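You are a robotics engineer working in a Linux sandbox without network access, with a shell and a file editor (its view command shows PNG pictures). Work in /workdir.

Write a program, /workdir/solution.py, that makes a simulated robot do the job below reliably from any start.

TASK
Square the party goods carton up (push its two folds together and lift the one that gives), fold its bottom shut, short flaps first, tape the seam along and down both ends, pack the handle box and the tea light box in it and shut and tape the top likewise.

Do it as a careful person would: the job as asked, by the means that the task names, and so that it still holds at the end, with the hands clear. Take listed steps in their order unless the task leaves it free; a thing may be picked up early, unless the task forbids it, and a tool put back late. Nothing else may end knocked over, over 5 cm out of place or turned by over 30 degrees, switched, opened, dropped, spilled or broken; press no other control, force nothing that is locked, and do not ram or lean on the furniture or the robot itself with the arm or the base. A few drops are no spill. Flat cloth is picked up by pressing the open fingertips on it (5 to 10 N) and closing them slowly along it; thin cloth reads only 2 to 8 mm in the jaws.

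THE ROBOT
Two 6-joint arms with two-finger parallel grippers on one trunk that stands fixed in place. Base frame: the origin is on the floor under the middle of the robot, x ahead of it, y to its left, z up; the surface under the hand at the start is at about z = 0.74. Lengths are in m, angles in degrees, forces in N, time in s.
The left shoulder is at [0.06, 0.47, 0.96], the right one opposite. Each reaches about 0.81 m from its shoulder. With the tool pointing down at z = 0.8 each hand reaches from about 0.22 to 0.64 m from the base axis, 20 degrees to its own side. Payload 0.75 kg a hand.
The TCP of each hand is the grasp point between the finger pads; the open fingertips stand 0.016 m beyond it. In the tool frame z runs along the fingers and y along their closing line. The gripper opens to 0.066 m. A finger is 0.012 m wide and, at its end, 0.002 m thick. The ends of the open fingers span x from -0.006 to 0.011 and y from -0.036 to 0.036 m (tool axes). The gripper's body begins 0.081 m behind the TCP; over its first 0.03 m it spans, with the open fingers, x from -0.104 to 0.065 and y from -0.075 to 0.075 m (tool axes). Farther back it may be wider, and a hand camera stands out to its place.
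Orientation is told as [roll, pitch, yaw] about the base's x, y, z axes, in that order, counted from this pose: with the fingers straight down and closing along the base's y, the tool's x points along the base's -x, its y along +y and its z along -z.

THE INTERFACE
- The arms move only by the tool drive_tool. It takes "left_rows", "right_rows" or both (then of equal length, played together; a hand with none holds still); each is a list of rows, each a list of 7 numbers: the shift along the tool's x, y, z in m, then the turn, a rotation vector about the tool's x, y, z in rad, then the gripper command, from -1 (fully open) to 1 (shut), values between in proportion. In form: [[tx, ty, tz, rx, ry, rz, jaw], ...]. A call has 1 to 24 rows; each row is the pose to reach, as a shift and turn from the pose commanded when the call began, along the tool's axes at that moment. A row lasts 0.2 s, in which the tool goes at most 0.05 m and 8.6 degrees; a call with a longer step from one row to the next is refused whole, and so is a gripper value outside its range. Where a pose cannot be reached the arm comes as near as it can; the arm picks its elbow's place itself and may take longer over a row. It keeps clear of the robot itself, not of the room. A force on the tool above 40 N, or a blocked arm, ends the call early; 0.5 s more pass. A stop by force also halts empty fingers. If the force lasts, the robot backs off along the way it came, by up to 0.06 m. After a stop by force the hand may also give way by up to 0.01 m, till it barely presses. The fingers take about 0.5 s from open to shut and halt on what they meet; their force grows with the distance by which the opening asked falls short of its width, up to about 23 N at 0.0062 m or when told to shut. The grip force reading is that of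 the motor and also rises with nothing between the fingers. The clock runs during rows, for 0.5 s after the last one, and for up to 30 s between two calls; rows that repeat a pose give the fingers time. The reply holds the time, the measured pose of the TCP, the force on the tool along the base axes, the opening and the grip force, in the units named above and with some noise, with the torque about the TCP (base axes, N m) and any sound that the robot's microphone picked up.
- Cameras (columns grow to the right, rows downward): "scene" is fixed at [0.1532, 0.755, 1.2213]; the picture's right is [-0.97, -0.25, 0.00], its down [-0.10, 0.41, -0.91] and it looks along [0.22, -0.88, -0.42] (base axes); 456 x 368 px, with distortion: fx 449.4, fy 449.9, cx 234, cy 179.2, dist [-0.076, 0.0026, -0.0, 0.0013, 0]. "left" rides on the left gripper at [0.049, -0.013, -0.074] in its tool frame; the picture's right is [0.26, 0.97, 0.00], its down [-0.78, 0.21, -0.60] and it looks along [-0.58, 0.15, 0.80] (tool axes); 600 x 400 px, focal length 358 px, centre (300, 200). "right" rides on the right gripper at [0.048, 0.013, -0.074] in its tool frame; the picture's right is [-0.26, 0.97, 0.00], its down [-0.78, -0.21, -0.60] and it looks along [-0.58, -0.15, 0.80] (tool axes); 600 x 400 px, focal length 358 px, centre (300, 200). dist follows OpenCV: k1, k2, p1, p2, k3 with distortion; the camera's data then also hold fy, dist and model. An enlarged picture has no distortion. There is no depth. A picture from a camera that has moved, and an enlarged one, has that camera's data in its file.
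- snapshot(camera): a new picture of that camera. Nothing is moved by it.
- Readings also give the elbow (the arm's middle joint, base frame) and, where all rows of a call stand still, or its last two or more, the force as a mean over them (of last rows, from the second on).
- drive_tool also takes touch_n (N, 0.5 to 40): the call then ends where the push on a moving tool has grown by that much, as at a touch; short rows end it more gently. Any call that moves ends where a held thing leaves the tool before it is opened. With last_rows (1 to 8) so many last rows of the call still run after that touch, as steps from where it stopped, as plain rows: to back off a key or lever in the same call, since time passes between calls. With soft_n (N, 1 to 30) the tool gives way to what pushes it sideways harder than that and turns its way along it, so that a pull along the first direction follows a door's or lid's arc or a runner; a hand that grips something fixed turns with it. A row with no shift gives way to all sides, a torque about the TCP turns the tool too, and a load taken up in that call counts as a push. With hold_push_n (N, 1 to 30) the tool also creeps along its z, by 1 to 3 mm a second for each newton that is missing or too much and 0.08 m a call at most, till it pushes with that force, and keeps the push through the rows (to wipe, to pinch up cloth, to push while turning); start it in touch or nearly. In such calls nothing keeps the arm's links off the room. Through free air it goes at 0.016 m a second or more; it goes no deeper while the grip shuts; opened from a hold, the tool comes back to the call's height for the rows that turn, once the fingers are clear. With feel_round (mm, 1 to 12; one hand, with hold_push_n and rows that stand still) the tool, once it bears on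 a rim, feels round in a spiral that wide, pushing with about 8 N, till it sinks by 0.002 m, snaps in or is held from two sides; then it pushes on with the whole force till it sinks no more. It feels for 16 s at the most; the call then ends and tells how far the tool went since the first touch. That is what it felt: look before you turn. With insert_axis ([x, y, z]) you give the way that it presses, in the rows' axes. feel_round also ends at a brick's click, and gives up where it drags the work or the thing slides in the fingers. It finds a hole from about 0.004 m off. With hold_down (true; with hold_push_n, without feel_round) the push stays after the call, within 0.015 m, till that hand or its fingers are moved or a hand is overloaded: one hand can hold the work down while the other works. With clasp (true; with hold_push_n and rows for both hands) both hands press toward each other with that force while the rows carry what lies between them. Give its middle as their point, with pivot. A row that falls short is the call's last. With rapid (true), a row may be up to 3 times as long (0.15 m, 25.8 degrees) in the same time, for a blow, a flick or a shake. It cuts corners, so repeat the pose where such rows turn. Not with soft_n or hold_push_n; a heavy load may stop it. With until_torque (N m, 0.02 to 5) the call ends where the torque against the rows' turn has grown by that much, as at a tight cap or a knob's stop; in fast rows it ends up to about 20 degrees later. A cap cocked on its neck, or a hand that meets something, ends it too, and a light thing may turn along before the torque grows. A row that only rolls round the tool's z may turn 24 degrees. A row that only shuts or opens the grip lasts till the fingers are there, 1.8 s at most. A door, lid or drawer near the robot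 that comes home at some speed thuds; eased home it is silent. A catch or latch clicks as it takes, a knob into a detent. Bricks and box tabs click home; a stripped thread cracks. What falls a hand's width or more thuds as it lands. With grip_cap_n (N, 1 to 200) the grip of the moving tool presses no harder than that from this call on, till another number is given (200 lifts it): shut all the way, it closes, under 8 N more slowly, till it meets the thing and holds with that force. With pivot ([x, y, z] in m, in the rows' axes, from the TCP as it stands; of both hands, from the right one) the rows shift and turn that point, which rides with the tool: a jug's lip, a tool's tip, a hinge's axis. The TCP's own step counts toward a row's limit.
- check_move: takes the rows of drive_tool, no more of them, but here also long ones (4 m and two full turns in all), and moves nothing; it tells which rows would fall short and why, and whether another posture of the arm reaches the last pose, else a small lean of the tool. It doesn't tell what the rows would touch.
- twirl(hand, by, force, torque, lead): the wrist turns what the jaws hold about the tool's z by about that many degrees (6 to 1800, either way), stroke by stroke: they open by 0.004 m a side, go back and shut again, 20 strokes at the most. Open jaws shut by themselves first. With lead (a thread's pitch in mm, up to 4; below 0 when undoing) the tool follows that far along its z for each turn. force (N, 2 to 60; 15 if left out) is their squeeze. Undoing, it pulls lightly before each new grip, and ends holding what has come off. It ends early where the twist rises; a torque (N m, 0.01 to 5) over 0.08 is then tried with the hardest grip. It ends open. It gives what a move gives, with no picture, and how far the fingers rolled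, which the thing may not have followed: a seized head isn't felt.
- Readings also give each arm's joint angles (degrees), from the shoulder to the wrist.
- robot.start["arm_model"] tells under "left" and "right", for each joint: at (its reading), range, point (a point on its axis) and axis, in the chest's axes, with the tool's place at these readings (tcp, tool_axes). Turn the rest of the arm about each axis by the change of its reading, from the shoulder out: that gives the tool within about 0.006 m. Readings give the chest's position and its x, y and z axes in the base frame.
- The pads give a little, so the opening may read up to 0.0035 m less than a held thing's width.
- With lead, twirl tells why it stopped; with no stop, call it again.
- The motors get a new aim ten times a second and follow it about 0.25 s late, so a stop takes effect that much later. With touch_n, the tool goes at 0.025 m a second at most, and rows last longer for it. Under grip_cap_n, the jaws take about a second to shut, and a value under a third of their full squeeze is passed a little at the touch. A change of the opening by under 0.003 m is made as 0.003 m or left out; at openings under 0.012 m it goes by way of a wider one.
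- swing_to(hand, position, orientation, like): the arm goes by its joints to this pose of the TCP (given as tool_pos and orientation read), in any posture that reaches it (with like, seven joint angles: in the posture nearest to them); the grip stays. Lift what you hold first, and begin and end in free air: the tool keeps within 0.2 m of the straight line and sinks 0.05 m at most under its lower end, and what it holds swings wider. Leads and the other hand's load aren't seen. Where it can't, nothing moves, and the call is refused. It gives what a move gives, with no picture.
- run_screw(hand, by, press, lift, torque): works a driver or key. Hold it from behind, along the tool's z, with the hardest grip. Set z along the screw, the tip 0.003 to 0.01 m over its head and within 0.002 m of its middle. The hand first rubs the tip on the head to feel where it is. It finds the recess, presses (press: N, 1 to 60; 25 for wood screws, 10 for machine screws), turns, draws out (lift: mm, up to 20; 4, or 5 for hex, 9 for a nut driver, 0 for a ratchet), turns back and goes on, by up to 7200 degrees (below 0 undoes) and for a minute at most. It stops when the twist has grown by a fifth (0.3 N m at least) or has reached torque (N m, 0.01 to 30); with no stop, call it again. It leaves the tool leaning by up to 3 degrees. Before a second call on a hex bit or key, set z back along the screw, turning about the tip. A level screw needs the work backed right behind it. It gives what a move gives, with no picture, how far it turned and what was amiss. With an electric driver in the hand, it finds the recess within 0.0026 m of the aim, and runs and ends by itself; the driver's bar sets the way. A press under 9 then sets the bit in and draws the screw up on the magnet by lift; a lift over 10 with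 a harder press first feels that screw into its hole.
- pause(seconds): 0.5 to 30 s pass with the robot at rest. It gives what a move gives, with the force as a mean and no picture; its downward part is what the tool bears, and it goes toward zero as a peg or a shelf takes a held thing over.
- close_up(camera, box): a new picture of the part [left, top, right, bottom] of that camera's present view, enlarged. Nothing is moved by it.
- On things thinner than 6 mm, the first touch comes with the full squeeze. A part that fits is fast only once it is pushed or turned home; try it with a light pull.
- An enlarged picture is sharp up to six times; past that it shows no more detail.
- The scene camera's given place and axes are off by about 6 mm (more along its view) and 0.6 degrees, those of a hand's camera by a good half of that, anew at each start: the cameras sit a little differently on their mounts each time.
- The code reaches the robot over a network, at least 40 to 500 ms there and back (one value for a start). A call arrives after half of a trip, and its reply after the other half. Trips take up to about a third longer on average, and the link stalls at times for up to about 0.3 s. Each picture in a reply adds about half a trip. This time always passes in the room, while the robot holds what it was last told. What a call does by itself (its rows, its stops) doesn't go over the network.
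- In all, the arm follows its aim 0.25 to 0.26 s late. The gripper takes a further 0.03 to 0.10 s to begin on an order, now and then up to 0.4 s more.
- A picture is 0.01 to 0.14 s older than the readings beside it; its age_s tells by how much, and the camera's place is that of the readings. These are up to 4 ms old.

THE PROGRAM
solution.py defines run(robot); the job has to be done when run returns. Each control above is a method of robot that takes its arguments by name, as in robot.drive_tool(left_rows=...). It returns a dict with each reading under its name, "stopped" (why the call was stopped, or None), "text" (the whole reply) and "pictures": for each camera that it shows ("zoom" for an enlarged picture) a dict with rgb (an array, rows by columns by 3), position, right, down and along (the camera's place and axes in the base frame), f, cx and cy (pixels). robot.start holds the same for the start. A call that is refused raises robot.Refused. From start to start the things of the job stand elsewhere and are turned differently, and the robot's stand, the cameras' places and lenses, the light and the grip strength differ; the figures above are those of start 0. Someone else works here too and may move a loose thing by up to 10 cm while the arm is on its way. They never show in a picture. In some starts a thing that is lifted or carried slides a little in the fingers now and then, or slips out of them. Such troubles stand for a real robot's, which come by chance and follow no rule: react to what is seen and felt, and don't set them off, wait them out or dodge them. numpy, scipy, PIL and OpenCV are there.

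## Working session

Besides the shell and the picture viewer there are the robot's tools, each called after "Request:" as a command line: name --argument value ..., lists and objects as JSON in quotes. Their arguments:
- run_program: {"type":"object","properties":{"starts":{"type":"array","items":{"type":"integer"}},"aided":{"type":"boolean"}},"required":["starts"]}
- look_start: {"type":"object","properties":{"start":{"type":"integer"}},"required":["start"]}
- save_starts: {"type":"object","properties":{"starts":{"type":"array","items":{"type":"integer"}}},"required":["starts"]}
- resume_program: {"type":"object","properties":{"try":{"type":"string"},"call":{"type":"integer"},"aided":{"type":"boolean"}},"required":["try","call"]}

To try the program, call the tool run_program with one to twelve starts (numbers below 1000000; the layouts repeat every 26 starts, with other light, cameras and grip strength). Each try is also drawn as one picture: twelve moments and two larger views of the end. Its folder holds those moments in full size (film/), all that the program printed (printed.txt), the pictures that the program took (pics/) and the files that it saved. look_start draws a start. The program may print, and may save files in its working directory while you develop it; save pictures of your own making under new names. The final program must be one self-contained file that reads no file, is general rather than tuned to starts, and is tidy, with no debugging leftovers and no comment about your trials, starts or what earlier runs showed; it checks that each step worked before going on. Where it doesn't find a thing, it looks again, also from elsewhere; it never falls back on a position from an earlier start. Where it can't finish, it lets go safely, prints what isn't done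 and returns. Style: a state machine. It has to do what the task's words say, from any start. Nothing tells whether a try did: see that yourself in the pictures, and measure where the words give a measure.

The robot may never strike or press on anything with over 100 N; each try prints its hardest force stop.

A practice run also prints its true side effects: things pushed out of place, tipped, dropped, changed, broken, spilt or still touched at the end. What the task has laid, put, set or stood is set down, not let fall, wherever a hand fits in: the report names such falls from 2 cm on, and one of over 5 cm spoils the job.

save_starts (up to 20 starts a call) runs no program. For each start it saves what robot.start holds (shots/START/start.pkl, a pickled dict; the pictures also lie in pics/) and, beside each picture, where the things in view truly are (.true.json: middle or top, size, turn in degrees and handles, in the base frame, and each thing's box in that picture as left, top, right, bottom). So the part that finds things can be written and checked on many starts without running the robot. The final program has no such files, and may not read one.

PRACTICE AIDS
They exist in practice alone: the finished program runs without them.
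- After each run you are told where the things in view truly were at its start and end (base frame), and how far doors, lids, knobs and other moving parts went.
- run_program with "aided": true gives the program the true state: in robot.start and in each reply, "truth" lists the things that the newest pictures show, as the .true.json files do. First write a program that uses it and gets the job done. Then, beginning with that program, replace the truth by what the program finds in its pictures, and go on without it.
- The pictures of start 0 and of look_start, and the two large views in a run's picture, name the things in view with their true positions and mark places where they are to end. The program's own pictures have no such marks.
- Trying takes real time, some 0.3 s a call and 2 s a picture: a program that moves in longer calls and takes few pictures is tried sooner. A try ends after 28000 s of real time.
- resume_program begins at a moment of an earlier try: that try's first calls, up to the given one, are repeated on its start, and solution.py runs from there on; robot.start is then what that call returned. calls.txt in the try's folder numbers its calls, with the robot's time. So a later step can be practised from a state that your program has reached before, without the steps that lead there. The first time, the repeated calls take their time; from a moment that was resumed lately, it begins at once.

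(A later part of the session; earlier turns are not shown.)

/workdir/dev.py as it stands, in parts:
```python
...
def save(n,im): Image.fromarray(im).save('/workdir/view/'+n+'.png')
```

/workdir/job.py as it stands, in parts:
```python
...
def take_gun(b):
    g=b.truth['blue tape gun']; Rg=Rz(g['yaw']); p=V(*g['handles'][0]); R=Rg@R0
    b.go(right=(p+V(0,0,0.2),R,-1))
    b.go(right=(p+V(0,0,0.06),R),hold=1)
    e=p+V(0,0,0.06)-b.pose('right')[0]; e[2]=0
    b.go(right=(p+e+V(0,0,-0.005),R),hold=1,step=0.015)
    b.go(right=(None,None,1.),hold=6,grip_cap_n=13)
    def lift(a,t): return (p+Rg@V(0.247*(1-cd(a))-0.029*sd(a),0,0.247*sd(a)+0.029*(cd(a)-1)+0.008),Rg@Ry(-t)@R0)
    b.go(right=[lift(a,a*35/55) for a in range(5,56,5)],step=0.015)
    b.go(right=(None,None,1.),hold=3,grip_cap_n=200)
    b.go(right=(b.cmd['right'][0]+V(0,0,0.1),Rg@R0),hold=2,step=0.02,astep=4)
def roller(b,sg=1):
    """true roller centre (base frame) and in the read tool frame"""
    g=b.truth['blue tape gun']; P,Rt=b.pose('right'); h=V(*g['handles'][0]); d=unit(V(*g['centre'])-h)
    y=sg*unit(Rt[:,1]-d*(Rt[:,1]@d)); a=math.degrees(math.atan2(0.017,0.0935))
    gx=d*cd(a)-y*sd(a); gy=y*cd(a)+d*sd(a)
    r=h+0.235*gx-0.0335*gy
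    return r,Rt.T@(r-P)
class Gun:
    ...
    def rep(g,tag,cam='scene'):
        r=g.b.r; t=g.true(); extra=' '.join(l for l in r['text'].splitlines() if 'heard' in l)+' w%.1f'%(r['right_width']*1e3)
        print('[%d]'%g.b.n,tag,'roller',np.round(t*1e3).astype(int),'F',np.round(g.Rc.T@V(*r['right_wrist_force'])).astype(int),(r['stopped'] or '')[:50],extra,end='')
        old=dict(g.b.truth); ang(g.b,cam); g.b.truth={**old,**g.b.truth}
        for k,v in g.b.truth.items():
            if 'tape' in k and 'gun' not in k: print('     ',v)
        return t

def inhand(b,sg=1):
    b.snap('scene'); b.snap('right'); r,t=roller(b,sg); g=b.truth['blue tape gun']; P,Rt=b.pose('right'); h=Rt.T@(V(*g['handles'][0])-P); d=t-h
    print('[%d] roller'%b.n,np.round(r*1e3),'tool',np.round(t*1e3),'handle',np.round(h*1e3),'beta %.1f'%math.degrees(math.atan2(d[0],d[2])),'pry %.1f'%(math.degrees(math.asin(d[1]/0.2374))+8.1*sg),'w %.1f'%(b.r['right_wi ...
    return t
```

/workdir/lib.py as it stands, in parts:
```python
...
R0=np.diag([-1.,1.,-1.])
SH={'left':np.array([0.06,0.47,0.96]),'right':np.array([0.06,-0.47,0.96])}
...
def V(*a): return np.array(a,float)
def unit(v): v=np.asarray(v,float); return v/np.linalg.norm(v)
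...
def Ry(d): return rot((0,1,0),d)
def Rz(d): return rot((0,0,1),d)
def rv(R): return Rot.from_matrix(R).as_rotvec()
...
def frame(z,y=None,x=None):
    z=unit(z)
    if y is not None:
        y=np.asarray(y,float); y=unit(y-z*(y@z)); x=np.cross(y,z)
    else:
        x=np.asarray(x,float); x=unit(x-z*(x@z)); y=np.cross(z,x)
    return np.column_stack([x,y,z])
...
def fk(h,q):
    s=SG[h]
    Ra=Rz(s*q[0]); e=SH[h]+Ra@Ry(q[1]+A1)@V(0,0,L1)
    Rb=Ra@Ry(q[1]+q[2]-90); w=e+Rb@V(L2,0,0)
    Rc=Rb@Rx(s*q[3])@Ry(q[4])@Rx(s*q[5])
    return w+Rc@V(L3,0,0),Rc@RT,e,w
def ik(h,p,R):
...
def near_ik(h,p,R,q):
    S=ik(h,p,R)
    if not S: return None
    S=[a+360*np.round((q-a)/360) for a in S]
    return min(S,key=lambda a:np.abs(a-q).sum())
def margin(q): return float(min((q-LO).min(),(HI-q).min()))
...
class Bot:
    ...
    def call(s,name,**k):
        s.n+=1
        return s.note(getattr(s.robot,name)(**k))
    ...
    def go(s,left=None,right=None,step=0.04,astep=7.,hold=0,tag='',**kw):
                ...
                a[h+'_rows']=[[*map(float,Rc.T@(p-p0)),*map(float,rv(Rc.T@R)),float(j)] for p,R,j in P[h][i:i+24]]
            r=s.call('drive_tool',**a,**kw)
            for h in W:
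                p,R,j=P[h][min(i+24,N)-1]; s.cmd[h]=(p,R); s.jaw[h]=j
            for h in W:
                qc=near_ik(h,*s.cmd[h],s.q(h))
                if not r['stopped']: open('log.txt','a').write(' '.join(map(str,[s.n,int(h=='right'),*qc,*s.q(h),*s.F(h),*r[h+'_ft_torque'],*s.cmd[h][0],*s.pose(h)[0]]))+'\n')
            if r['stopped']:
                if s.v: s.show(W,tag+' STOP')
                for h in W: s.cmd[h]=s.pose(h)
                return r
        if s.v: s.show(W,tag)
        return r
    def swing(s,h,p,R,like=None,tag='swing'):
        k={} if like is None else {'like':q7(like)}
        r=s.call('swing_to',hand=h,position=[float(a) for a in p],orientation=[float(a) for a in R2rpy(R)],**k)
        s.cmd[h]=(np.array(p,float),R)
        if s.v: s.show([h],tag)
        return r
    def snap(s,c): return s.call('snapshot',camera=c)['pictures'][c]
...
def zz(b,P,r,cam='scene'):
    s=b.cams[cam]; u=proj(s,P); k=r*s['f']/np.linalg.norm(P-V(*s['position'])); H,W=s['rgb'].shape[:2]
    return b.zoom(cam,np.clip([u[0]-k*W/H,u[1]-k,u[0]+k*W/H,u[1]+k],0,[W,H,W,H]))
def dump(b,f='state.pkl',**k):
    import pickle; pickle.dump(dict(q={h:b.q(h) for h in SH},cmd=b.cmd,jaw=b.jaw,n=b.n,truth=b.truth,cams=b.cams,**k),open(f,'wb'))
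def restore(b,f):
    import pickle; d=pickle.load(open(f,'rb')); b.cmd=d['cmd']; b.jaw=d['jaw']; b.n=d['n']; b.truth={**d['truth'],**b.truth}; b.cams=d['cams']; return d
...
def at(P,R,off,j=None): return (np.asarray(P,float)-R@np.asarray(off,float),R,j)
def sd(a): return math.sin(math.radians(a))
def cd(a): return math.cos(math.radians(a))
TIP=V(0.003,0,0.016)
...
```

View /workdir/view/a.png

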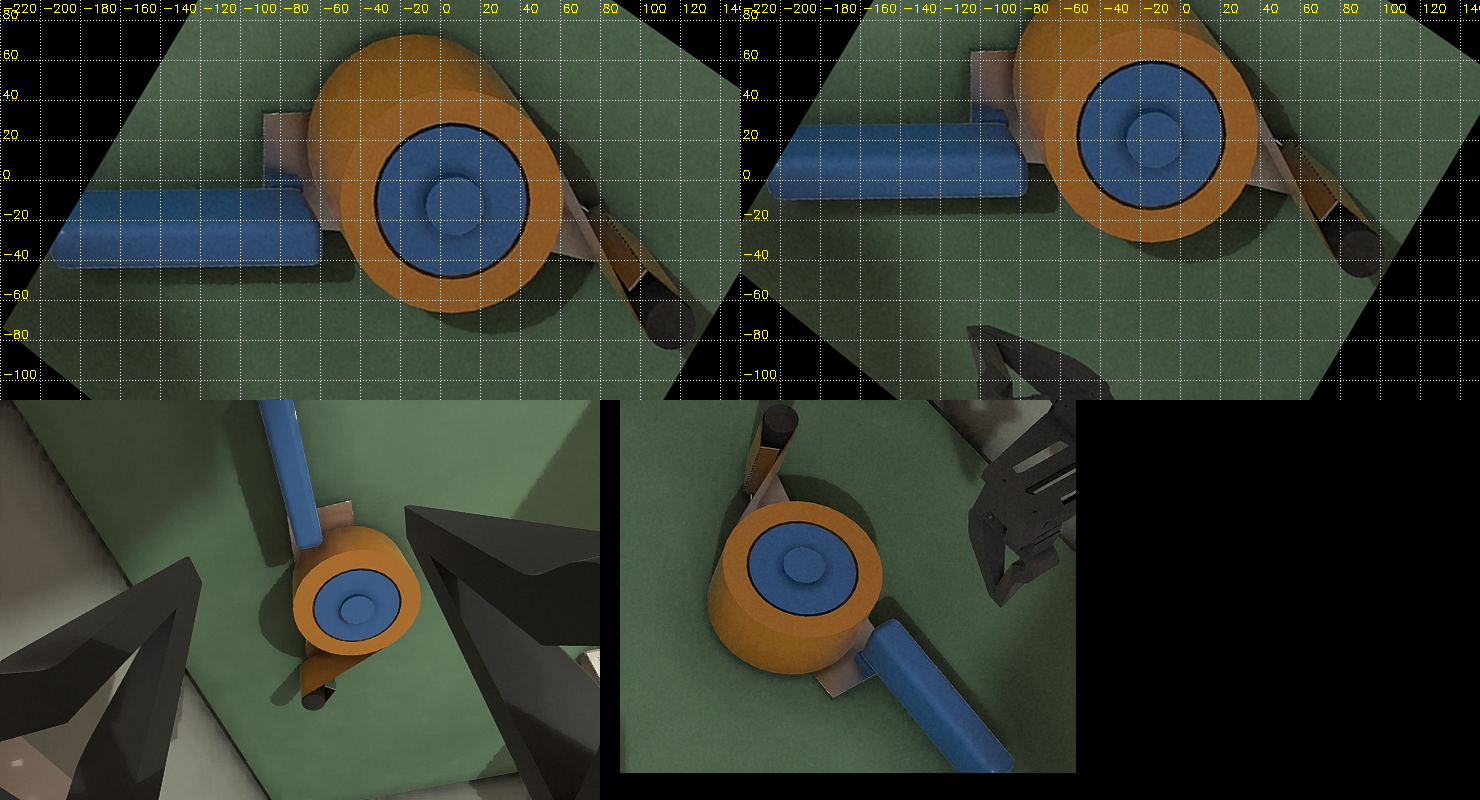

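```bash
cd /workdir; cat > /tmp/k.py <<'E'
import sys; sys.path.insert(0,'/workdir')
from lib import *
def pose(c,psi,u,z,phi,sg,beta,v=0):
    Rc=Rz(psi); Rg=Rc@frame((-sd(phi),0,-cd(phi)),y=(-sg,0,0)); R=Rg@Ry(-beta); 
    return c+Rc@V(u,v,z)-Rg@V(0,-0.0335*sg,0.225),R
for cx,cy in ((0.38,-0.05),(0.38,-0.1),(0.38,-0.15),(0.41,-0.1)):
  for psi in (150,160,170,180):
    o=''
    for sg,beta in ((1,0),(-1,-10),(-1,0),(-1,15)):
        best=None
        for zt in (0.95,):
            path=[(-0.16,zt-0.05,20),(-0.10,zt-0.05,20),(-0.135,zt+0.03,25),(-0.06,zt+0.03,25),(0,zt,35),(0.11,zt+0.02,55),(0.16,zt+0.02,60),(0.10,zt-0.05,60),(0.2,zt-0.05,60)]
            q=None; m=999; rr=0; Q=[]
            for a in path:
                p,R=pose(V(cx,cy,0),psi,*a,sg,beta); rr=max(rr,np.linalg.norm(p-0.2*R[:,2]-SH['right']))
                S=ik('right',p,R)
                if not S: m=-99; continue
                q=S[0] if q is None else near_ik('right',p,R,q); m=min(m,margin(q)); Q.append(q)
        Q=np.array(Q); o+=' | r%.2f m%4d q4 %3d..%3d q5 %4d..%4d'%(rr,m,Q[:,4].min(),Q[:,4].max(),Q[:,5].min(),Q[:,5].max())
    print(cx,cy,psi,o)
E
python3 /tmp/k.py
```

```text
Traceback (most recent call last):
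  File "/tmp/k.py", line 19, in <module>
    Q=np.array(Q); o+=' | r%.2f m%4d q4 %3d..%3d q5 %4d..%4d'%(rr,m,Q[:,4].min(),Q[:,4].max(),Q[:,5].min(),Q[:,5].max())
                                                                    ~^^^^^
IndexError: too many indices for array: array is 1-dimensional, but 2 were indexed
```

```bash
cd /workdir; sed -i 's/Q=np.array(Q);/Q=np.array(Q or [np.zeros(6)]);/' /tmp/k.py; python3 /tmp/k.py
```

```text
0.38 -0.05 150  | r0.74 m -99 q4   0..  0 q5    0..   0 | r0.76 m -99 q4   0..  0 q5    0..   0 | r0.74 m -99 q4   0..  0 q5    0..   0 | r0.70 m -99 q4  93.. 94 q5  -20.. -13
0.38 -0.05 160  | r0.67 m -99 q4   0..  0 q5    0..   0 | r0.70 m -99 q4   0..  0 q5    0..   0 | r0.67 m -99 q4   0..  0 q5    0..   0 | r0.63 m -99 q4  90..110 q5  -30..  18
0.38 -0.05 170  | r0.67 m -99 q4 106..122 q5  163.. 198 | r0.69 m -99 q4 118..118 q5   13..  13 | r0.67 m -99 q4 106..122 q5  -16..  18 | r0.63 m -99 q4  84..104 q5  -33..  25
0.38 -0.05 180  | r0.67 m -99 q4  96..110 q5  158.. 205 | r0.69 m -99 q4 106..120 q5  -24..  22 | r0.67 m -99 q4  96..110 q5  -21..  25 | r0.63 m -99 q4  76.. 99 q5  -43..  30
0.38 -0.1 150  | r0.69 m -99 q4 112..112 q5  161.. 161 | r0.71 m -99 q4   0..  0 q5    0..   0 | r0.69 m -99 q4 112..112 q5  -18.. -18 | r0.65 m -99 q4  85..110 q5  -23..  17
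0.38 -0.1 160  | r0.64 m -99 q4 108..124 q5  152.. 199 | r0.66 m -99 q4 127..127 q5   12..  12 | r0.64 m -99 q4 108..124 q5  -27..  19 | r0.60 m  12 q4  82..113 q5  -32..  26
0.38 -0.1 170  | r0.64 m -99 q4 100..118 q5  144.. 205 | r0.66 m -99 q4 113..129 q5  -16..  22 | r0.64 m -99 q4 100..118 q5  -35..  25 | r0.60 m  20 q4  80..103 q5  -42..  31
0.38 -0.1 180  | r0.64 m -99 q4  91..114 q5  135.. 211 | r0.66 m -99 q4 103..119 q5  -20..  29 | r0.64 m -99 q4  91..114 q5  -44..  31 | r0.61 m -99 q4  73.. 96 q5  -52..  35
0.38 -0.15 150  | r0.64 m -99 q4 102..122 q5  153.. 199 | r0.66 m -99 q4 118..136 q5  -21..   7 | r0.64 m -99 q4 102..122 q5  -26..  19 | r0.60 m   3 q4  80..122 q5  -26..  27
0.38 -0.15 160  | r0.61 m -99 q4  98..126 q5  144.. 207 | r0.64 m -99 q4 113..138 q5  -29..  24 | r0.61 m -99 q4  98..126 q5  -35..  27 | r0.58 m  15 q4  78..110 q5  -36..  32
0.38 -0.15 170  | r0.61 m -99 q4  95..117 q5  135.. 212 | r0.63 m -99 q4 107..126 q5  -37..  30 | r0.61 m -99 q4  95..117 q5  -44..  32 | r0.58 m  22 q4  77..103 q5  -46..  36
0.38 -0.15 180  | r0.61 m -99 q4  88..111 q5  126.. 216 | r0.63 m -99 q4  99..119 q5  -45..  35 | r0.61 m -99 q4  88..111 q5  -53..  36 | r0.58 m  26 q4  71.. 99 q5  -56..  39
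0.41 -0.1 150  | r0.68 m -99 q4   0..  0 q5    0..   0 | r0.71 m -99 q4   0..  0 q5    0..   0 | r0.68 m -99 q4   0..  0 q5    0..   0 | r0.64 m -99 q4  87..107 q5  -25..  17
0.41 -0.1 160  | r0.66 m -99 q4 109..121 q5  167.. 198 | r0.68 m -99 q4 124..124 q5   11..  11 | r0.66 m -99 q4 109..121 q5  -12..  18 | r0.62 m -99 q4  85..109 q5  -35..  25
0.41 -0.1 170  | r0.65 m -99 q4  98..115 q5  163.. 205 | r0.68 m -99 q4 110..125 q5  -20..  21 | r0.65 m -99 q4  98..115 q5  -16..  25 | r0.62 m -99 q4  78.. 99 q5  -45..  30
0.41 -0.1 180  | r0.65 m -99 q4  89..106 q5  156.. 210 | r0.67 m -99 q4 101..115 q5  -24..  28 | r0.65 m -99 q4  89..106 q5  -23..  30 | r0.62 m -99 q4  71.. 92 q5  -49..  34
```

```bash
cd /workdir; python3 - <<'E'
s=open('/tmp/k.py').read()
s=s.replace("path=[(-0.16,zt-0.05,20),(-0.10,zt-0.05,20),(-0.135,zt+0.03,25),(-0.06,zt+0.03,25),(0,zt,35)","path=[(-0.16,zt+0.03,40),(-0.16,zt-0.05,28),(-0.10,zt-0.05,28),(-0.135,zt,30),(-0.135,zt+0.02,38),(-0.09,zt+0.03,38),(0,zt,40)")
s=s.replace("((1,0),(-1,-10),(-1,0),(-1,15))","((-1,0),(-1,10),(-1,20),(-1,30))").replace("(150,160,170,180)","(150,160,170)").replace("r%.2f","r%.3f")
open('/tmp/k.py','w').write(s)
E
python3 /tmp/k.py
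```

```text
0.38 -0.05 150  | r0.736 m -99 q4   0..  0 q5    0..   0 | r0.710 m -99 q4  95.. 97 q5  -15..  -9 | r0.680 m -99 q4  77.. 98 q5  -13..   2 | r0.648 m -99 q4  61.. 96 q5  -12..  18
0.38 -0.05 160  | r0.666 m -99 q4   0..  0 q5    0..   0 | r0.638 m -99 q4  90..108 q5  -24..  14 | r0.607 m -99 q4  73..103 q5  -23..  21 | r0.574 m  26 q4  58.. 97 q5  -26..  28
0.38 -0.05 170  | r0.631 m -99 q4 103..122 q5  -29..  18 | r0.604 m  15 q4  84..110 q5  -35..  22 | r0.577 m  27 q4  69.. 98 q5  -35..  27 | r0.550 m  38 q4  55.. 87 q5  -40..  32
0.38 -0.1 150  | r0.689 m -99 q4 103..115 q5  -23.. -11 | r0.663 m -99 q4  87..117 q5  -16..  11 | r0.634 m -99 q4  71..112 q5  -14..  22 | r0.603 m  13 q4  57..107 q5  -16..  28
0.38 -0.1 160  | r0.621 m -99 q4  98..124 q5  -30..  19 | r0.594 m   6 q4  82..119 q5  -25..  24 | r0.564 m  18 q4  68..107 q5  -26..  28 | r0.532 m  30 q4  54.. 95 q5  -31..  33
0.38 -0.1 170  | r0.598 m   7 q4  92..118 q5  -36..  25 | r0.573 m  17 q4  78..108 q5  -35..  29 | r0.548 m  27 q4  65.. 98 q5  -38..  32 | r0.522 m  37 q4  52.. 88 q5  -45..  37
0.38 -0.15 150  | r0.642 m -99 q4  95..122 q5  -19..  19 | r0.617 m -99 q4  81..118 q5  -17..  25 | r0.588 m  10 q4  67..115 q5  -18..  30 | r0.558 m  22 q4  53..103 q5  -22..  34
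0.38 -0.15 160  | r0.578 m   0 q4  90..126 q5  -27..  27 | r0.552 m  10 q4  77..115 q5  -27..  30 | r0.522 m  20 q4  64..105 q5  -31..  34 | r0.494 m  30 q4  51.. 95 q5  -37..  38
0.38 -0.15 170  | r0.568 m   8 q4  86..117 q5  -35..  32 | r0.545 m  17 q4  74..108 q5  -38..  35 | r0.521 m  26 q4  61.. 99 q5  -43..  38 | r0.497 m  35 q4  50.. 90 q5  -53..  41
0.41 -0.1 150  | r0.683 m -99 q4 108..111 q5  -25.. -16 | r0.656 m -99 q4  88..114 q5  -21..  12 | r0.626 m -99 q4  72..108 q5  -18..  21 | r0.594 m  19 q4  57..103 q5  -20..  27
0.41 -0.1 160  | r0.619 m -99 q4 100..121 q5  -32..  18 | r0.591 m  10 q4  84..115 q5  -29..  23 | r0.563 m  22 q4  69..103 q5  -30..  27 | r0.535 m  33 q4  55.. 92 q5  -34..  32
0.41 -0.1 170  | r0.612 m -99 q4  93..115 q5  -40..  25 | r0.588 m  21 q4  79..104 q5  -38..  28 | r0.563 m  31 q4  65.. 94 q5  -41..  32 | r0.538 m  41 q4  53.. 84 q5  -49..  36
```

```bash
cd /workdir; cat > j2.py <<'E'
from lib import *
from job import roller,inhand
def U(a): return V(cd(a),sd(a),0)
Z=V(0,0,1)
def hand(az,t,roll=0): return frame(-sd(t)*U(az)-cd(t)*Z,x=cd(t)*U(az)-sd(t)*Z)@Rz(roll)
def wrap(a,m=360): return (a+m/2)%m-m/2
def heard(r): return ' '.join(l[7:] for l in r['text'].splitlines() if l.startswith('heard'))
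def tip(b,h): p,R=b.pose(h); return p+R@TIP
def standing(b,near=165,snap=True):
    if snap: b.snap('scene')
    t=b.truth; c=V(*t['carton inside']['top']); c[2]=0
    return c,near+wrap(t['carton']['yaw']-near,180)
def steer(b,c0,a0,c1,a1,half,z,lap=0.012):
    """point clasp; a = azimuth of the left hand's wall"""
    az=lambda h,a: np.clip(a,60,135) if h=='left' else np.clip(a,40,115)+180
    def P(h,c,a,d,dz=0): return at(c+U(a)*(half+d)*(1 if h=='left' else -1)+Z*(z+dz),hand(az(h,a),60),TIP,1)
    both=lambda f,**k: b.go(left=f('left'),right=f('right'),**k)
    both(lambda h:P(h,c0,a0,0.05,0.14)); both(lambda h:P(h,c0,a0,0.03),hold=1)
    both(lambda h:P(h,c0,a0,-lap),step=0.01,hold=1)
    n=int(abs(a1-a0)/5)+2
    both(lambda h:[P(h,c0+(c1-c0)*s,a0+(a1-a0)*s,-lap) for s in np.linspace(0,1,n)],step=0.02,hold=2)
    both(lambda h:P(h,c1,a1,0.03),step=0.01); both(lambda h:P(h,c1,a1,0.05,0.14))
GRIP=0.012
def gun_arc(p,yaw,a,t,dz=0):
    L=0.247-GRIP; Rg=Rz(yaw)
    return (p+Rg@V(GRIP+L*(1-cd(a))-0.029*sd(a),0,L*sd(a)+0.029*(cd(a)-1)+dz),Rg@Ry(-t)@R0@Rz(180))
def take_gun(b):
    g=b.truth['blue tape gun']; p=V(*g['handles'][0]); yaw=g['yaw']; P,R=gun_arc(p,yaw,0,0)
    S=[q for q in ik('right',P+Z*0.2,R) if q[4]>0][0]; print('q',S)
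    b.swing('right',P+Z*0.2,R,S)
    b.go(right=(P+Z*0.06,R,-1),hold=1)
    e=P+Z*0.06-b.pose('right')[0]; e[2]=0
    b.go(right=(P+e-Z*0.003,R),hold=1,step=0.015)
    b.go(right=(None,None,1.),hold=4)
    b.go(right=[(P+V(-0.03,0,0)*s+Z*0.3*s,R) for s in (0.3,1)],step=0.015,hold=2); inhand(b,-1)
    return p,yaw
class Gun:
    def __init__(g,b,c,psi,ro):
        g.b=b; g.c=c; g.Rc=Rz(psi); g.e=V(0,0,0); g.set(ro)
    def set(g,ro): g.ro=ro; g.beta=math.degrees(math.atan2(ro[0],ro[2]))
    def pose(g,u,z,phi,v=0):
        R=g.Rc@frame((-sd(phi),0,-cd(phi)),y=(1,0,0))@Ry(-g.beta)
        return (g.c+g.Rc@(V(u,v,z)+g.e)-R@g.ro,R)
    def go(g,L,**k): g.last=L[-1]; return g.b.go(right=[g.pose(*a) for a in L],**k)
    def read(g): p,R=g.b.pose('right'); return g.Rc.T@(p+R@g.ro-g.c)-g.e
    def rep(g,tag=''):
        b=g.b; r=b.r; b.snap('right'); t=g.Rc.T@(roller(b,-1)[0]-g.c); c=standing(b,snap=False)[0]
        print('[%d]'%b.n,tag,np.round(V(*g.last[:2])*1e3).astype(int),g.last[2],'true',np.round(t*1e3).astype(int),'read',np.round(g.read()*1e3).astype(int),'w%.1f'%(r['right_width']*1e3),heard(r),(r['stopped'] or '')[:30],np.round(g.Rc.T@(c-g.c)*1e3).astype(int)[:2])
        return t
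E
cat > solution.py <<'E'
import sys; sys.path.insert(0,'/workdir')
from j2 import *
def run(robot):
    b=Bot(robot,False); d=restore(b,'/workdir/runs/042_start7/state.pkl')
    b.call('pause',seconds=0.5)
    c,psi=standing(b,236); print(c,psi)
    steer(b,c,psi-90,V(0.38,-0.12,0),75,0.0885,0.90)
    b.go(left=(V(0.3,0.2,1.1),hand(110,30)))
    c,psi=standing(b); print(c,psi)
    take_gun(b)
    dump(b)
E
python3 dry.py runs/042_start7 v; tail -1 runs/042_start7/calls.txt
```

```text
[ 0.323 -0.078  0.   ] 236.0
dry: margin {'left': 37.07448544106613, 'right': 35.05181827522779} {'left': array([  80.,   21.,  113., -105.,   31.,  126.]), 'right': array([  24.,   30.,   96.,   65.,   73., -123.])}
257 331.1 s close_upTraceback (most recent call last):
  File "/workdir/dry.py", line 37, in <module>
    with contextlib.redirect_stdout(buf): runpy.run_path('/workdir/solution.py')['run'](f)
                                          ~~~~~~~~~~~~~~~~~~~~~~~~~~~~~~~~~~~~~~~~~~~~~^^^
  File "/workdir/solution.py", line 7, in run
    steer(b,c,psi-90,V(0.38,-0.12,0),75,0.0885,0.90)
    ~~~~~^^^^^^^^^^^^^^^^^^^^^^^^^^^^^^^^^^^^^^^^^^^
  File "/workdir/j2.py", line 21, in steer
    both(lambda h:[P(h,c0+(c1-c0)*s,a0+(a1-a0)*s,-lap) for s in np.linspace(0,1,n)],step=0.02,hold=2)
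    ~~~~^^^^^^^^^^^^^^^^^^^^^^^^^^^^^^^^^^^^^^^^^^^^^^^^^^^^^^^^^^^^^^^^^^^^^^^^^^^^^^^^^^^^^^^^^^^^^
  File "/workdir/j2.py", line 17, in <lambda>
    both=lambda f,**k: b.go(left=f('left'),right=f('right'),**k)
                       ~~~~^^^^^^^^^^^^^^^^^^^^^^^^^^^^^^^^^^^^^
  File "/workdir/lib.py", line 99, in go
    if q2 is None or margin(q2)<0: raise RuntimeError(f'unreachable {tag} {h} row {k} p={p} z={R[:,2]} q={q2}')
                                   ^^^^^^^^^^^^^^^^^^^^^^^^^^^^^^^^^^^^^^^^^^^^^^^^^^^^^^^^^^^^^^^^^^^^^^^^^^^^
RuntimeError: unreachable  left row 6 p=[ 0.3046 -0.0161  0.9106] z=[ 0.4012 -0.7675 -0.5   ] q=[  63.6954   19.8529  114.9352 -175.611    14.8233  176.4043]
```

```bash
cd /workdir; cat >> lib.py <<'E'
def pick(h,p,R,q,branch=None):
    S=[a for a in ik(h,p,R) if margin(a)>0 and (branch is None or a[4]*branch>0)]
    if not S: raise RuntimeError(f'no posture {h} {p} {R[:,2]} {ik(h,p,R)}')
    return min(S,key=lambda a:abs(a[3])+abs(a[5])*0.3)
def joint(b,left=None,right=None,branch=None,hold=1):
    """joint-space move to poses (p,R[,jaw])"""
    T={h:w for h,w in (('left',left),('right',right)) if w is not None}; Q={}
    for h,w in T.items():
        q0=near_ik(h,*b.cmd[h],b.q(h)); q0=b.q(h) if q0 is None else q0
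        Q[h]=(q0,pick(h,w[0],w[1],q0,branch))
    n=2
    while True:
        P={h:[fk(h,a+(c-a)*s)[:2] for s in np.linspace(0,1,n+1)] for h,(a,c) in Q.items()}
        if all(np.linalg.norm(u[0]-v[0])<0.04 and np.linalg.norm(rv(u[1].T@v[1]))<0.14 for L in P.values() for u,v in zip(L,L[1:])): break
        n+=1
    r=b.go(**{h:[(p,R,T[h][2] if len(T[h])>2 else None) for p,R in P[h][1:]] for h in T},step=0.049,astep=8.5,hold=hold)
    for h in T:
        if np.abs(b.q(h)-Q[h][1]).max()>10: print('   WARN posture',h,b.q(h),Q[h][1])
    return r
E
python3 - <<'E'
s=open('/workdir/j2.py').read()
s=s.replace("hand(az(h,a),60),TIP,1)","hand(az(h,a),85),TIP,1)").replace("both(lambda h:P(h,c0,a0,0.05,0.14)); both(lambda h:P(h,c0,a0,0.03),hold=1)","joint(b,*[P(h,c0,a0,0.05,0.14) for h in SH]); both(lambda h:P(h,c0,a0,0.03),hold=1)")
s=s.replace("""    S=[q for q in ik('right',P+Z*0.2,R) if q[4]>0][0]; print('q',S)
    b.swing('right',P+Z*0.2,R,S)
""","    joint(b,right=(P+Z*0.2,R,-1),branch=1)\n")
open('/workdir/j2.py','w').write(s)
E
cat > solution.py <<'E'
import sys; sys.path.insert(0,'/workdir')
from j2 import *
def run(robot):
    b=Bot(robot,False); d=restore(b,'/workdir/runs/042_start7/state.pkl')
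    b.call('pause',seconds=0.5)
    c,psi=standing(b,236); print(c,psi)
    steer(b,c,psi-90,V(0.38,-0.12,0),75,0.0885,0.90)
    P=V(0.42,0.2,1.05); w=unit(P-V(*b.cams['scene']['position'])); z=unit(np.cross(w,(-0.8,-0.6,0)));  z*=np.sign(z[0])
    for R,j in ((frame(z,x=w),-1),(frame(z,x=w),1),(frame(z,y=w),-1)):
        joint(b,left=(P,R,j),hold=5); zz(b,P-0.09*z,0.13); np.save('pose%d.npy'%b.n,np.column_stack([b.pose('left')[1],b.pose('left')[0]]))
    joint(b,left=(V(0.3,0.2,1.1),hand(110,30)))
    c,psi=standing(b); print(c,psi)
    take_gun(b)
    dump(b)
E
python3 dry.py runs/042_start7 v
```

```text
[ 0.323 -0.078  0.   ] 236.0
[ 0.323 -0.078  0.   ] 236.0
[281] roller [ 574. -597.  769.] tool [253.  32. 300.] handle [ 18.  -2. 300.] beta 90.0 pry 0.0 w 20.0 0
dry: margin {'left': 20.450005649796843, 'right': 6.892703258655899} {'left': array([ 41., -17., 105.,  16.,  66., -33.]), 'right': array([-17., -16., 105.,  -0.,  91., 166.])}
```

Request:
resume_program --try "042_start7" --call 257 --aided true

```text
start 7: the program crashed; ended at 351 s after 11 calls; force stops 0; side effects: none; picture: runs/043_start7/film.png
truly, at the start (base frame, m): party goods carton middle [0.387, -0.025, 0.742], turned -90.0 degrees; handle box middle [0.359, 0.245, 0.759], turned -70.0 degrees; party goods carton inside top [0.332, -0.025, 0.828], turned -90.0 degrees; tea light box middle [0.573, 0.256, 0.758], turned 177.0 degrees; party goods carton left bottom flap middle [0.287, 0.011, 0.749], turned to 0.0 degrees (shut 90.0, open 0.0); party goods carton front bottom flap middle [0.283, -0.025, 0.742], turned to 0.0 degrees (shut 90.0, open 0.0); party goods carton back bottom flap middle [0.282, -0.194, 0.752], turned to 0.0 degrees (shut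 90.0, open 0.0); party goods carton left wall middle [0.387, 0.01, 0.749], turned to 2.0 degrees (shut 90.0, open 0.0); party goods carton back wall middle [0.386, -0.195, 0.752], turned to 178.0 degrees (shut 90.0, open 0.0); party goods carton left top flap middle [0.487, 0.009, 0.749], turned to 0.0 degrees (shut 90.0, open 0.0); party goods carton front top flap middle [0.491, -0.026, 0.742], turned to 0.0 degrees (shut 90.0, open 0.0); party goods carton back top flap middle [0.49, -0.196, 0.752], turned to 0.0 degrees (shut 90.0, open 0.0)
truly, at the end (base frame, m): party goods carton middle [0.251, -0.029, 0.886], turned -124.0 degrees; handle box middle [0.368, 0.254, 0.767], turned -93.0 degrees; party goods carton inside top [0.323, -0.078, 0.941], turned -124.0 degrees; tea light box middle [0.573, 0.256, 0.758], turned 177.0 degrees; party goods carton right bottom flap middle [0.279, -0.144, 0.943], turned to 90.0 degrees (shut 90.0, open 0.0); party goods carton back bottom flap middle [0.358, -0.104, 0.947], turned to 90.3 degrees (shut 90.0, open 0.0); party goods carton left bottom flap middle [0.367, -0.014, 0.943], turned to 90.0 degrees (shut 90.0, open 0.0); party goods carton left wall middle [0.391, 0.022, 0.886], turned to 89.4 degrees (shut 90.0, open 0.0); party goods carton back wall middle [0.394, -0.128, 0.886], turned to 90.6 degrees (shut 90.0, open 0.0); party goods carton front bottom flap middle [0.287, -0.054, 0.947], turned to 90.3 degrees (shut 90.0, open 0.0); party goods carton right top flap middle [0.254, -0.18, 0.786], turned to 0.0 degrees (shut 90.0, open 0.0); party goods carton back top flap middle [0.395, -0.129, 0.783], turned to -0.7 degrees (shut 90.0, open 0.0); carton leaflet middle [0.753, -0.084, 0.873], turned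 -92.0 degrees; blue tape gun middle [0.435, -0.539, 0.769], turned -3.0 degrees; party goods carton front top flap middle [0.256, -0.032, 0.783], turned to 6.6 degrees (shut 90.0, open 0.0)
truly, parts that move: party goods carton left bottom flap turns from 90 (shut) to 0 (open) degrees: 0 at the start, 0 to 90 on the way, 90 at the end; party goods carton front bottom flap turns from 90 (shut) to 0 (open) degrees: 0 at the start, 0 to 90.3 on the way, 90.3 at the end; party goods carton back bottom flap turns from 90 (shut) to 0 (open) degrees: 0 at the start, 0 to 90.3 on the way, 90.3 at the end; party goods carton left wall turns from 90 (shut) to 0 (open) degrees: 2 at the start, 2 to 89.4 on the way, 89.4 at the end; party goods carton back wall turns from 90 (shut) to 0 (open) degrees: 178 at the start, 90.6 to 178 on the way, 90.6 at the end; party goods carton left top flap turns from 90 (shut) to 0 (open) degrees: 0 at the start, 0 to 0 on the way, 0 at the end; party goods carton front top flap turns from 90 (shut) to 0 (open) degrees: 0 at the start, 0 to 6.6 on the way, 6.6 at the end; party goods carton back top flap turns from 90 (shut) to 0 (open) degrees: 0 at the start, -0.7 to 0 on the way, -0.7 at the end
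[ 0.323 -0.078  0.   ] 236.0
   WARN posture left [ 65.7   8.  108.1  62.6   1.1 -72.3] [ 90.6433   5.353  124.2666  62.109  -53.6966 -43.1113]
   WARN posture right [  3.6  17.6  95.1  53.6  88.4 -80.7] [  14.3708   31.8561   82.0053   81.0592   97.6307 -114.9243]
   WARN posture left [  36.9   13.9   99.5 -175.2    8.3  134.9] [ 25.4497   9.3881 137.6774 -27.2795 -76.7748   0.2761]
Traceback (most recent call last):
  File "solution.py", line 10, in run
    joint(b,left=(P,R,j),hold=5); zz(b,P-0.09*z,0.13); np.save('pose%d.npy'%b.n,np.column_stack([b.pose('left')[1],b.pose('left')[0]]))
    ~~~~~^^^^^^^^^^^^^^^^^^^^^^^
  File "/workdir/lib.py", line 202, in joint
    r=b.go(**{h:[(p,R,T[h][2] if len(T[h])>2 else None) for p,R in P[h][1:]] for h in T},step=0.049,astep=8.5,hold=hold)
  File "/workdir/lib.py", line 99, in go
    if q2 is None or margin(q2)<0: raise RuntimeError(f'unreachable {tag} {h} row {k} p={p} z={R[:,2]} q={q2}')
                                   ^^^^^^^^^^^^^^^^^^^^^^^^^^^^^^^^^^^^^^^^^^^^^^^^^^^^^^^^^^^^^^^^^^^^^^^^^^^^
RuntimeError: unreachable  left row 0 p=[0.4379 0.2113 1.0392] z=[ 0.6657 -0.7117  0.2244] q=[  25.4497    9.3881  137.6774 -201.9854   72.2587  174.982 ]
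```

```bash
cd /workdir; tail -12 runs/043_start7/calls.txt; cat runs/043_start7/log.txt | awk '{printf "%s %s |",$1,$2; for(i=3;i<=14;i++) printf " %.0f",$i; print ""}'; sed -i "s/if s.v: s.show(W,tag+' STOP')/s.show(W,tag+' STOP'); print('     ',r['stopped'][:300])/" lib.py
```

```text
257 331.1 s close_up
258 332.2 s pause
259 332.4 s snapshot
260 335.5 s drive_tool
261 336.3 s drive_tool
262 338.1 s drive_tool
263 341.6 s drive_tool
264 343.2 s drive_tool
265 344.0 s drive_tool
266 349.8 s drive_tool
267 350.6 s drive_tool
268 350.7 s close_up
260 0 | 91 5 124 62 -54 -43 66 8 108 63 1 -72
260 1 | 14 32 82 81 98 -115 4 18 95 54 88 -81
261 0 | 88 29 125 47 -67 -19 66 8 108 62 1 -72
261 1 | 16 45 89 80 93 -135 2 18 101 53 87 -86
262 0 | 82 32 119 43 -62 -20 65 14 101 65 2 -75
262 1 | 20 42 96 83 89 -138 6 15 108 55 82 -87
263 0 | 38 50 79 101 69 -130 44 63 17 60 77 -63
263 1 | 16 24 141 119 77 -167 5 -13 124 48 64 -75
264 0 | 33 47 84 99 73 -132 40 55 32 62 77 -71
264 1 | 7 22 145 110 80 -168 -1 -16 122 46 72 -75
265 0 | 31 31 83 92 73 -114 40 60 16 60 82 -61
265 1 | 2 -10 143 98 74 -133 1 -16 116 45 74 -69
266 0 | 26 13 130 -190 55 164 36 14 99 -176 8 134
267 0 | 25 9 138 -207 77 180 37 14 100 -175 8 135
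```

```bash
cd /workdir; cat > solution.py <<'E'
import sys; sys.path.insert(0,'/workdir')
from j2 import *
def run(robot):
    b=Bot(robot,False); d=restore(b,'/workdir/runs/042_start7/state.pkl')
    b.call('pause',seconds=0.5)
    c,psi=standing(b,236); a=psi-90
    short=lambda r:print('\n'.join(l for l in r['text'].splitlines() if not l.startswith(('left_','right_','chest','time','right joints','left joints'))))
    p,R,j=at(c+U(a)*(0.0885+0.05)+Z*1.04,hand(135,85),TIP,1)
    print(b.q('left')); short(joint(b,left=(p,R,j))); print(b.q('left'))
    short(b.swing('left',p,R,pick('left',p,R,None))); print(b.q('left'))
    p,R,j=at(c+U(a)*(0.0885+0.05)+Z*1.04,hand(118,20),TIP,1)
    short(b.swing('left',p,R,pick('left',p,R,None))); print(b.q('left'))
    for t in (40,50,60,75,90):
        short(b.go(left=at(c+U(a)*(0.0885+0.05)+Z*1.04,hand(110,t),TIP,1),hold=1)); print(t,b.q('left'))
    dump(b)
E
python3 dry.py runs/042_start7 v
```

```text
[  22.9   13.3   80.1   42.6   94.9 -100.8]

[ 90.6433   5.353  124.2666  62.109  -53.6966 -43.1113]

[ 90.6433   5.353  124.2666  62.109  -53.6966 -43.1113]

[74.2726 12.5581 76.6893 -4.4038 71.2263 12.9727]

40 [73.4826  0.3415 99.7319 -3.4804 40.0308  5.3355]

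50 [ 73.7667  -3.4718 109.3614  -7.0155  24.3327   8.8209]

60 [ 74.0352  -5.5328 117.8539 -24.3855   8.4881  26.1692]
   WARN jump  left 1 [  74.1539   -5.7781  121.6075 -101.5679    3.8423  103.3513] [  74.2596   -5.4842  125.0078 -156.9677   10.2763  158.7587]

75 [  74.3491   -4.6198  128.0172 -166.8721   18.8144  168.6787]
dry: margin {'left': 6.3213055830683516, 'right': 999} {'left': array([  74.,   -5.,  128., -167.,   19.,  169.]), 'right': array([-17.,  -8., 120.,   1.,  70., -14.])}Traceback (most recent call last):
  File "/workdir/dry.py", line 37, in <module>
    with contextlib.redirect_stdout(buf): runpy.run_path('/workdir/solution.py')['run'](f)
                                          ~~~~~~~~~~~~~~~~~~~~~~~~~~~~~~~~~~~~~~~~~~~~~^^^
  File "/workdir/solution.py", line 14, in run
    short(b.go(left=at(c+U(a)*(0.0885+0.05)+Z*1.04,hand(110,t),TIP,1),hold=1)); print(t,b.q('left'))
          ~~~~^^^^^^^^^^^^^^^^^^^^^^^^^^^^^^^^^^^^^^^^^^^^^^^^^^^^^^^^^^^^^^^
  File "/workdir/lib.py", line 99, in go
    if q2 is None or margin(q2)<0: raise RuntimeError(f'unreachable {tag} {h} row {k} p={p} z={R[:,2]} q={q2}')
                                   ^^^^^^^^^^^^^^^^^^^^^^^^^^^^^^^^^^^^^^^^^^^^^^^^^^^^^^^^^^^^^^^^^^^^^^^^^^^^
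RuntimeError: unreachable  left row 2 p=[0.2027 0.0145 1.043 ] z=[ 0.342  -0.9397  0.    ] q=[  74.4761    1.6991  134.1053 -173.7688   45.974   175.6606]
```

```bash
cd /workdir; python3 - <<'E'
s=open('solution.py').read()
s=s.replace("    for t in (40,50,60,75,90):\n","    P=c+U(a)*(0.0885+0.05)+Z*1.04; d=SH['left']-P; az=math.degrees(math.atan2(d[1],d[0]))\n    b.go(left=at(P,hand(az,20),TIP,1))\n    for t in (50,90,30):\n").replace("hand(110,t)","hand(az,t)")
open('solution.py','w').write(s)
E
python3 dry.py runs/042_start7
```

```text
dry: margin {'left': 41.752171629911246, 'right': 999} {'left': array([73.,  6., 89., -0., 55.,  0.]), 'right': array([-17.,  -8., 120.,   1.,  70., -14.])}/workdir/dry.py:28: UserWarning: Gimbal lock detected. Setting third angle to zero since it is not possible to uniquely determine all angles.
  return s.rep()
```

Request:
resume_program --try "042_start7" --call 257 --aided true

```text
start 7: the program ran to its end; ended at 348 s after 9 calls; force stops 0; side effects: none; picture: runs/044_start7/film.png
truly, at the start (base frame, m): party goods carton middle [0.387, -0.025, 0.742], turned -90.0 degrees; handle box middle [0.359, 0.245, 0.759], turned -70.0 degrees; party goods carton inside top [0.332, -0.025, 0.828], turned -90.0 degrees; tea light box middle [0.573, 0.256, 0.758], turned 177.0 degrees; party goods carton left bottom flap middle [0.287, 0.011, 0.749], turned to 0.0 degrees (shut 90.0, open 0.0); party goods carton front bottom flap middle [0.283, -0.025, 0.742], turned to 0.0 degrees (shut 90.0, open 0.0); party goods carton back bottom flap middle [0.282, -0.194, 0.752], turned to 0.0 degrees (shut 90.0, open 0.0); party goods carton left wall middle [0.387, 0.01, 0.749], turned to 2.0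 degrees (shut 90.0, open 0.0); party goods carton back wall middle [0.386, -0.195, 0.752], turned to 178.0 degrees (shut 90.0, open 0.0); party goods carton left top flap middle [0.487, 0.009, 0.749], turned to 0.0 degrees (shut 90.0, open 0.0); party goods carton front top flap middle [0.491, -0.026, 0.742], turned to 0.0 degrees (shut 90.0, open 0.0); party goods carton back top flap middle [0.49, -0.196, 0.752], turned to 0.0 degrees (shut 90.0, open 0.0)
truly, at the end (base frame, m): party goods carton middle [0.251, -0.029, 0.886], turned -124.0 degrees; handle box middle [0.368, 0.254, 0.767], turned -93.0 degrees; party goods carton inside top [0.323, -0.078, 0.941], turned -124.0 degrees; tea light box middle [0.573, 0.256, 0.758], turned 177.0 degrees; party goods carton front bottom flap middle [0.287, -0.054, 0.947], turned to 90.3 degrees (shut 90.0, open 0.0); party goods carton left bottom flap middle [0.367, -0.014, 0.943], turned to 90.0 degrees (shut 90.0, open 0.0); party goods carton right bottom flap middle [0.279, -0.144, 0.943], turned to 90.0 degrees (shut 90.0, open 0.0); party goods carton back bottom flap middle [0.358, -0.104, 0.947], turned to 90.3 degrees (shut 90.0, open 0.0); blue tape gun middle [0.435, -0.539, 0.769], turned -3.0 degrees; party goods carton left wall middle [0.391, 0.022, 0.886], turned to 89.4 degrees (shut 90.0, open 0.0); party goods carton front top flap middle [0.256, -0.032, 0.783], turned to 6.6 degrees (shut 90.0, open 0.0); party goods carton back wall middle [0.394, -0.128, 0.886], turned to 90.6 degrees (shut 90.0, open 0.0); party goods carton right top flap middle [0.254, -0.18, 0.786], turned to 0.0 degrees (shut 90.0, open 0.0)
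truly, parts that move: party goods carton left bottom flap turns from 90 (shut) to 0 (open) degrees: 0 at the start, 0 to 90 on the way, 90 at the end; party goods carton front bottom flap turns from 90 (shut) to 0 (open) degrees: 0 at the start, 0 to 90.3 on the way, 90.3 at the end; party goods carton back bottom flap turns from 90 (shut) to 0 (open) degrees: 0 at the start, 0 to 90.3 on the way, 90.3 at the end; party goods carton left wall turns from 90 (shut) to 0 (open) degrees: 2 at the start, 2 to 89.4 on the way, 89.4 at the end; party goods carton back wall turns from 90 (shut) to 0 (open) degrees: 178 at the start, 90.6 to 178 on the way, 90.6 at the end; party goods carton left top flap turns from 90 (shut) to 0 (open) degrees: 0 at the start, 0 to 0 on the way, 0 at the end; party goods carton front top flap turns from 90 (shut) to 0 (open) degrees: 0 at the start, 0 to 6.6 on the way, 6.6 at the end; party goods carton back top flap turns from 90 (shut) to 0 (open) degrees: 0 at the start, 0 to 0 on the way, 0 at the end
[  22.9   13.3   80.1   42.6   94.9 -100.8]

[ 90.4   4.7 124.4  61.1 -53.4 -42.9]

[ 90.5   5.7 124.5  62.2 -53.4 -43. ]

[74.4 13.1 77.3 -4.4 71.3 13. ]

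50 [ 72.7  -2.1 109.4  -0.6  24.6   0.5]

90 [ 72.7   1.9 134.    0.4 -45.1  -0.3]

30 [72.5  5.8 90.   0.  55.  -0.2]
```

```bash
cd /workdir; cat > solution.py <<'E'
import sys; sys.path.insert(0,'/workdir')
from j2 import *
def run(robot):
    b=Bot(robot,False); d=restore(b,'/workdir/runs/042_start7/state.pkl')
    b.call('pause',seconds=0.5)
    c,psi=standing(b,236); a=psi-90
    short=lambda r:print(r['stopped'],'\n'.join(l for l in r['text'].splitlines() if not l.startswith(('left_','right_','chest','time','right joints','left joints'))),[k for k in r if not k.startswith(('left_','right_'))])
    short(joint(b,left=at(c+U(a)*(0.0885+0.05)+Z*1.04,hand(135,85),TIP,1),right=at(c-U(a)*(0.0885+0.05)+Z*1.04,hand(295,85),TIP,1)))
    print(b.r['text'])
E
python3 dry.py runs/042_start7
```

```text
dry: margin {'left': 40.10997559359737, 'right': 28.369302046520815} {'left': array([ 91.,   5., 124.,  62., -54., -43.]), 'right': array([  14.,   32.,   82.,   81.,   98., -115.])}
```

Request:
resume_program --try "042_start7" --call 257 --aided true

```text
start 7: the program ran to its end; ended at 336 s after 3 calls; force stops 0; side effects: none; picture: runs/045_start7/film.png
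truly, at the start (base frame, m): party goods carton middle [0.387, -0.025, 0.742], turned -90.0 degrees; handle box middle [0.359, 0.245, 0.759], turned -70.0 degrees; party goods carton inside top [0.332, -0.025, 0.828], turned -90.0 degrees; tea light box middle [0.573, 0.256, 0.758], turned 177.0 degrees; party goods carton left bottom flap middle [0.287, 0.011, 0.749], turned to 0.0 degrees (shut 90.0, open 0.0); party goods carton front bottom flap middle [0.283, -0.025, 0.742], turned to 0.0 degrees (shut 90.0, open 0.0); party goods carton back bottom flap middle [0.282, -0.194, 0.752], turned to 0.0 degrees (shut 90.0, open 0.0); party goods carton left wall middle [0.387, 0.01, 0.749], turned to 2.0 degrees (shut 90.0, open 0.0); party goods carton back wall middle [0.386, -0.195, 0.752], turned to 178.0 degrees (shut 90.0, open 0.0); party goods carton left top flap middle [0.487, 0.009, 0.749], turned to 0.0 degrees (shut 90.0, open 0.0); party goods carton front top flap middle [0.491, -0.026, 0.742], turned to 0.0 degrees (shut 90.0, open 0.0); party goods carton back top flap middle [0.49, -0.196, 0.752], turned to 0.0 degrees (shut 90.0, open 0.0)
truly, at the end (base frame, m): party goods carton middle [0.251, -0.029, 0.886], turned -124.0 degrees; handle box middle [0.368, 0.254, 0.767], turned -93.0 degrees; party goods carton inside top [0.323, -0.078, 0.941], turned -124.0 degrees; tea light box middle [0.573, 0.256, 0.758], turned 177.0 degrees; party goods carton front bottom flap middle [0.287, -0.054, 0.947], turned to 90.3 degrees (shut 90.0, open 0.0); party goods carton left bottom flap middle [0.367, -0.014, 0.943], turned to 90.0 degrees (shut 90.0, open 0.0); party goods carton back bottom flap middle [0.358, -0.104, 0.947], turned to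 90.3 degrees (shut 90.0, open 0.0); party goods carton right bottom flap middle [0.279, -0.144, 0.943], turned to 90.0 degrees (shut 90.0, open 0.0); party goods carton left wall middle [0.391, 0.022, 0.886], turned to 89.4 degrees (shut 90.0, open 0.0); party goods carton back wall middle [0.394, -0.128, 0.886], turned to 90.6 degrees (shut 90.0, open 0.0); party goods carton front top flap middle [0.256, -0.032, 0.783], turned to 6.6 degrees (shut 90.0, open 0.0); party goods carton back top flap middle [0.395, -0.129, 0.783], turned to -0.7 degrees (shut 90.0, open 0.0); party goods carton right top flap middle [0.254, -0.18, 0.786], turned to 0.0 degrees (shut 90.0, open 0.0); blue tape gun middle [0.435, -0.539, 0.769], turned -3.0 degrees; carton leaflet middle [0.753, -0.084, 0.873], turned -92.0 degrees
truly, parts that move: party goods carton left bottom flap turns from 90 (shut) to 0 (open) degrees: 0 at the start, 0 to 90 on the way, 90 at the end; party goods carton front bottom flap turns from 90 (shut) to 0 (open) degrees: 0 at the start, 0 to 90.3 on the way, 90.3 at the end; party goods carton back bottom flap turns from 90 (shut) to 0 (open) degrees: 0 at the start, 0 to 90.3 on the way, 90.3 at the end; party goods carton left wall turns from 90 (shut) to 0 (open) degrees: 2 at the start, 2 to 89.4 on the way, 89.4 at the end; party goods carton back wall turns from 90 (shut) to 0 (open) degrees: 178 at the start, 90.6 to 178 on the way, 90.6 at the end; party goods carton left top flap turns from 90 (shut) to 0 (open) degrees: 0 at the start, 0 to 0 on the way, 0 at the end; party goods carton front top flap turns from 90 (shut) to 0 (open) degrees: 0 at the start, 0 to 6.6 on the way, 6.6 at the end; party goods carton back top flap turns from 90 (shut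) to 0 (open) degrees: 0 at the start, -0.7 to 0 on the way, -0.7 at the end
   WARN posture left [ 65.7   7.9 108.2  63.7   1.2 -73.6] [ 90.6433   5.353  124.2666  62.109  -53.6966 -43.1113]
   WARN posture right [  3.7  17.9  94.7  53.5  88.8 -80.8] [  14.3708   31.8561   82.0053   81.0592   97.6307 -114.9243]
None left hand out of reach, approached as far as the arm can: row 12 (row 12: the arm can't take that pose from this posture; short by 0.007 m and 3.0 degrees) ['stopped', 'text', 'time_s', 'left hand out of reach, approached as far as the arm can', "left joints allow a turn about the tool's z of", "right joints allow a turn about the tool's z of", 'chest position', 'chest axes', 'truth', 'pictures']
time_s: 335.5
left_tool_pos: [0.2821, -0.0314, 1.028]
left_orientation: [17.9, -62.0, -87.1]
left_wrist_force: [4.8, -7.5, -3.2]
left_ft_torque: [0.08, 0.12, -0.14]
left_width: 0.0
left_gripper_force: 15.6
left_joint angles: [65.7, 7.9, 0.0, 108.2, 63.7, 1.2, -73.6]
left_elbow: [0.101, 0.379, 1.2491]
left hand out of reach, approached as far as the arm can: row 12 (row 12: the arm can't take that pose from this posture; short by 0.007 m and 3.0 degrees)
right_tool_pos: [0.4328, -0.285, 1.0007]
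right_orientation: [41.1, -42.3, 55.9]
right_wrist_force: [-7.0, -0.1, -0.7]
right_ft_torque: [-0.15, -0.11, -0.09]
right_width: 0.0
right_gripper_force: 14.1
right_joint angles: [3.7, 17.9, 0.0, 94.7, 53.5, 88.8, -80.8]
right_elbow: [0.209, -0.4599, 1.227]
left joints allow a turn about the tool's z of: [160.0, -360.0]
right joints allow a turn about the tool's z of: [250.0, -90.0]
chest position: [-0.0001, -0.0001, 0.9602]
chest axes: [[1.0, 0.0, 0.0], [0.0, 1.0, 0.0], [0.0, 0.0, 1.0]]
```

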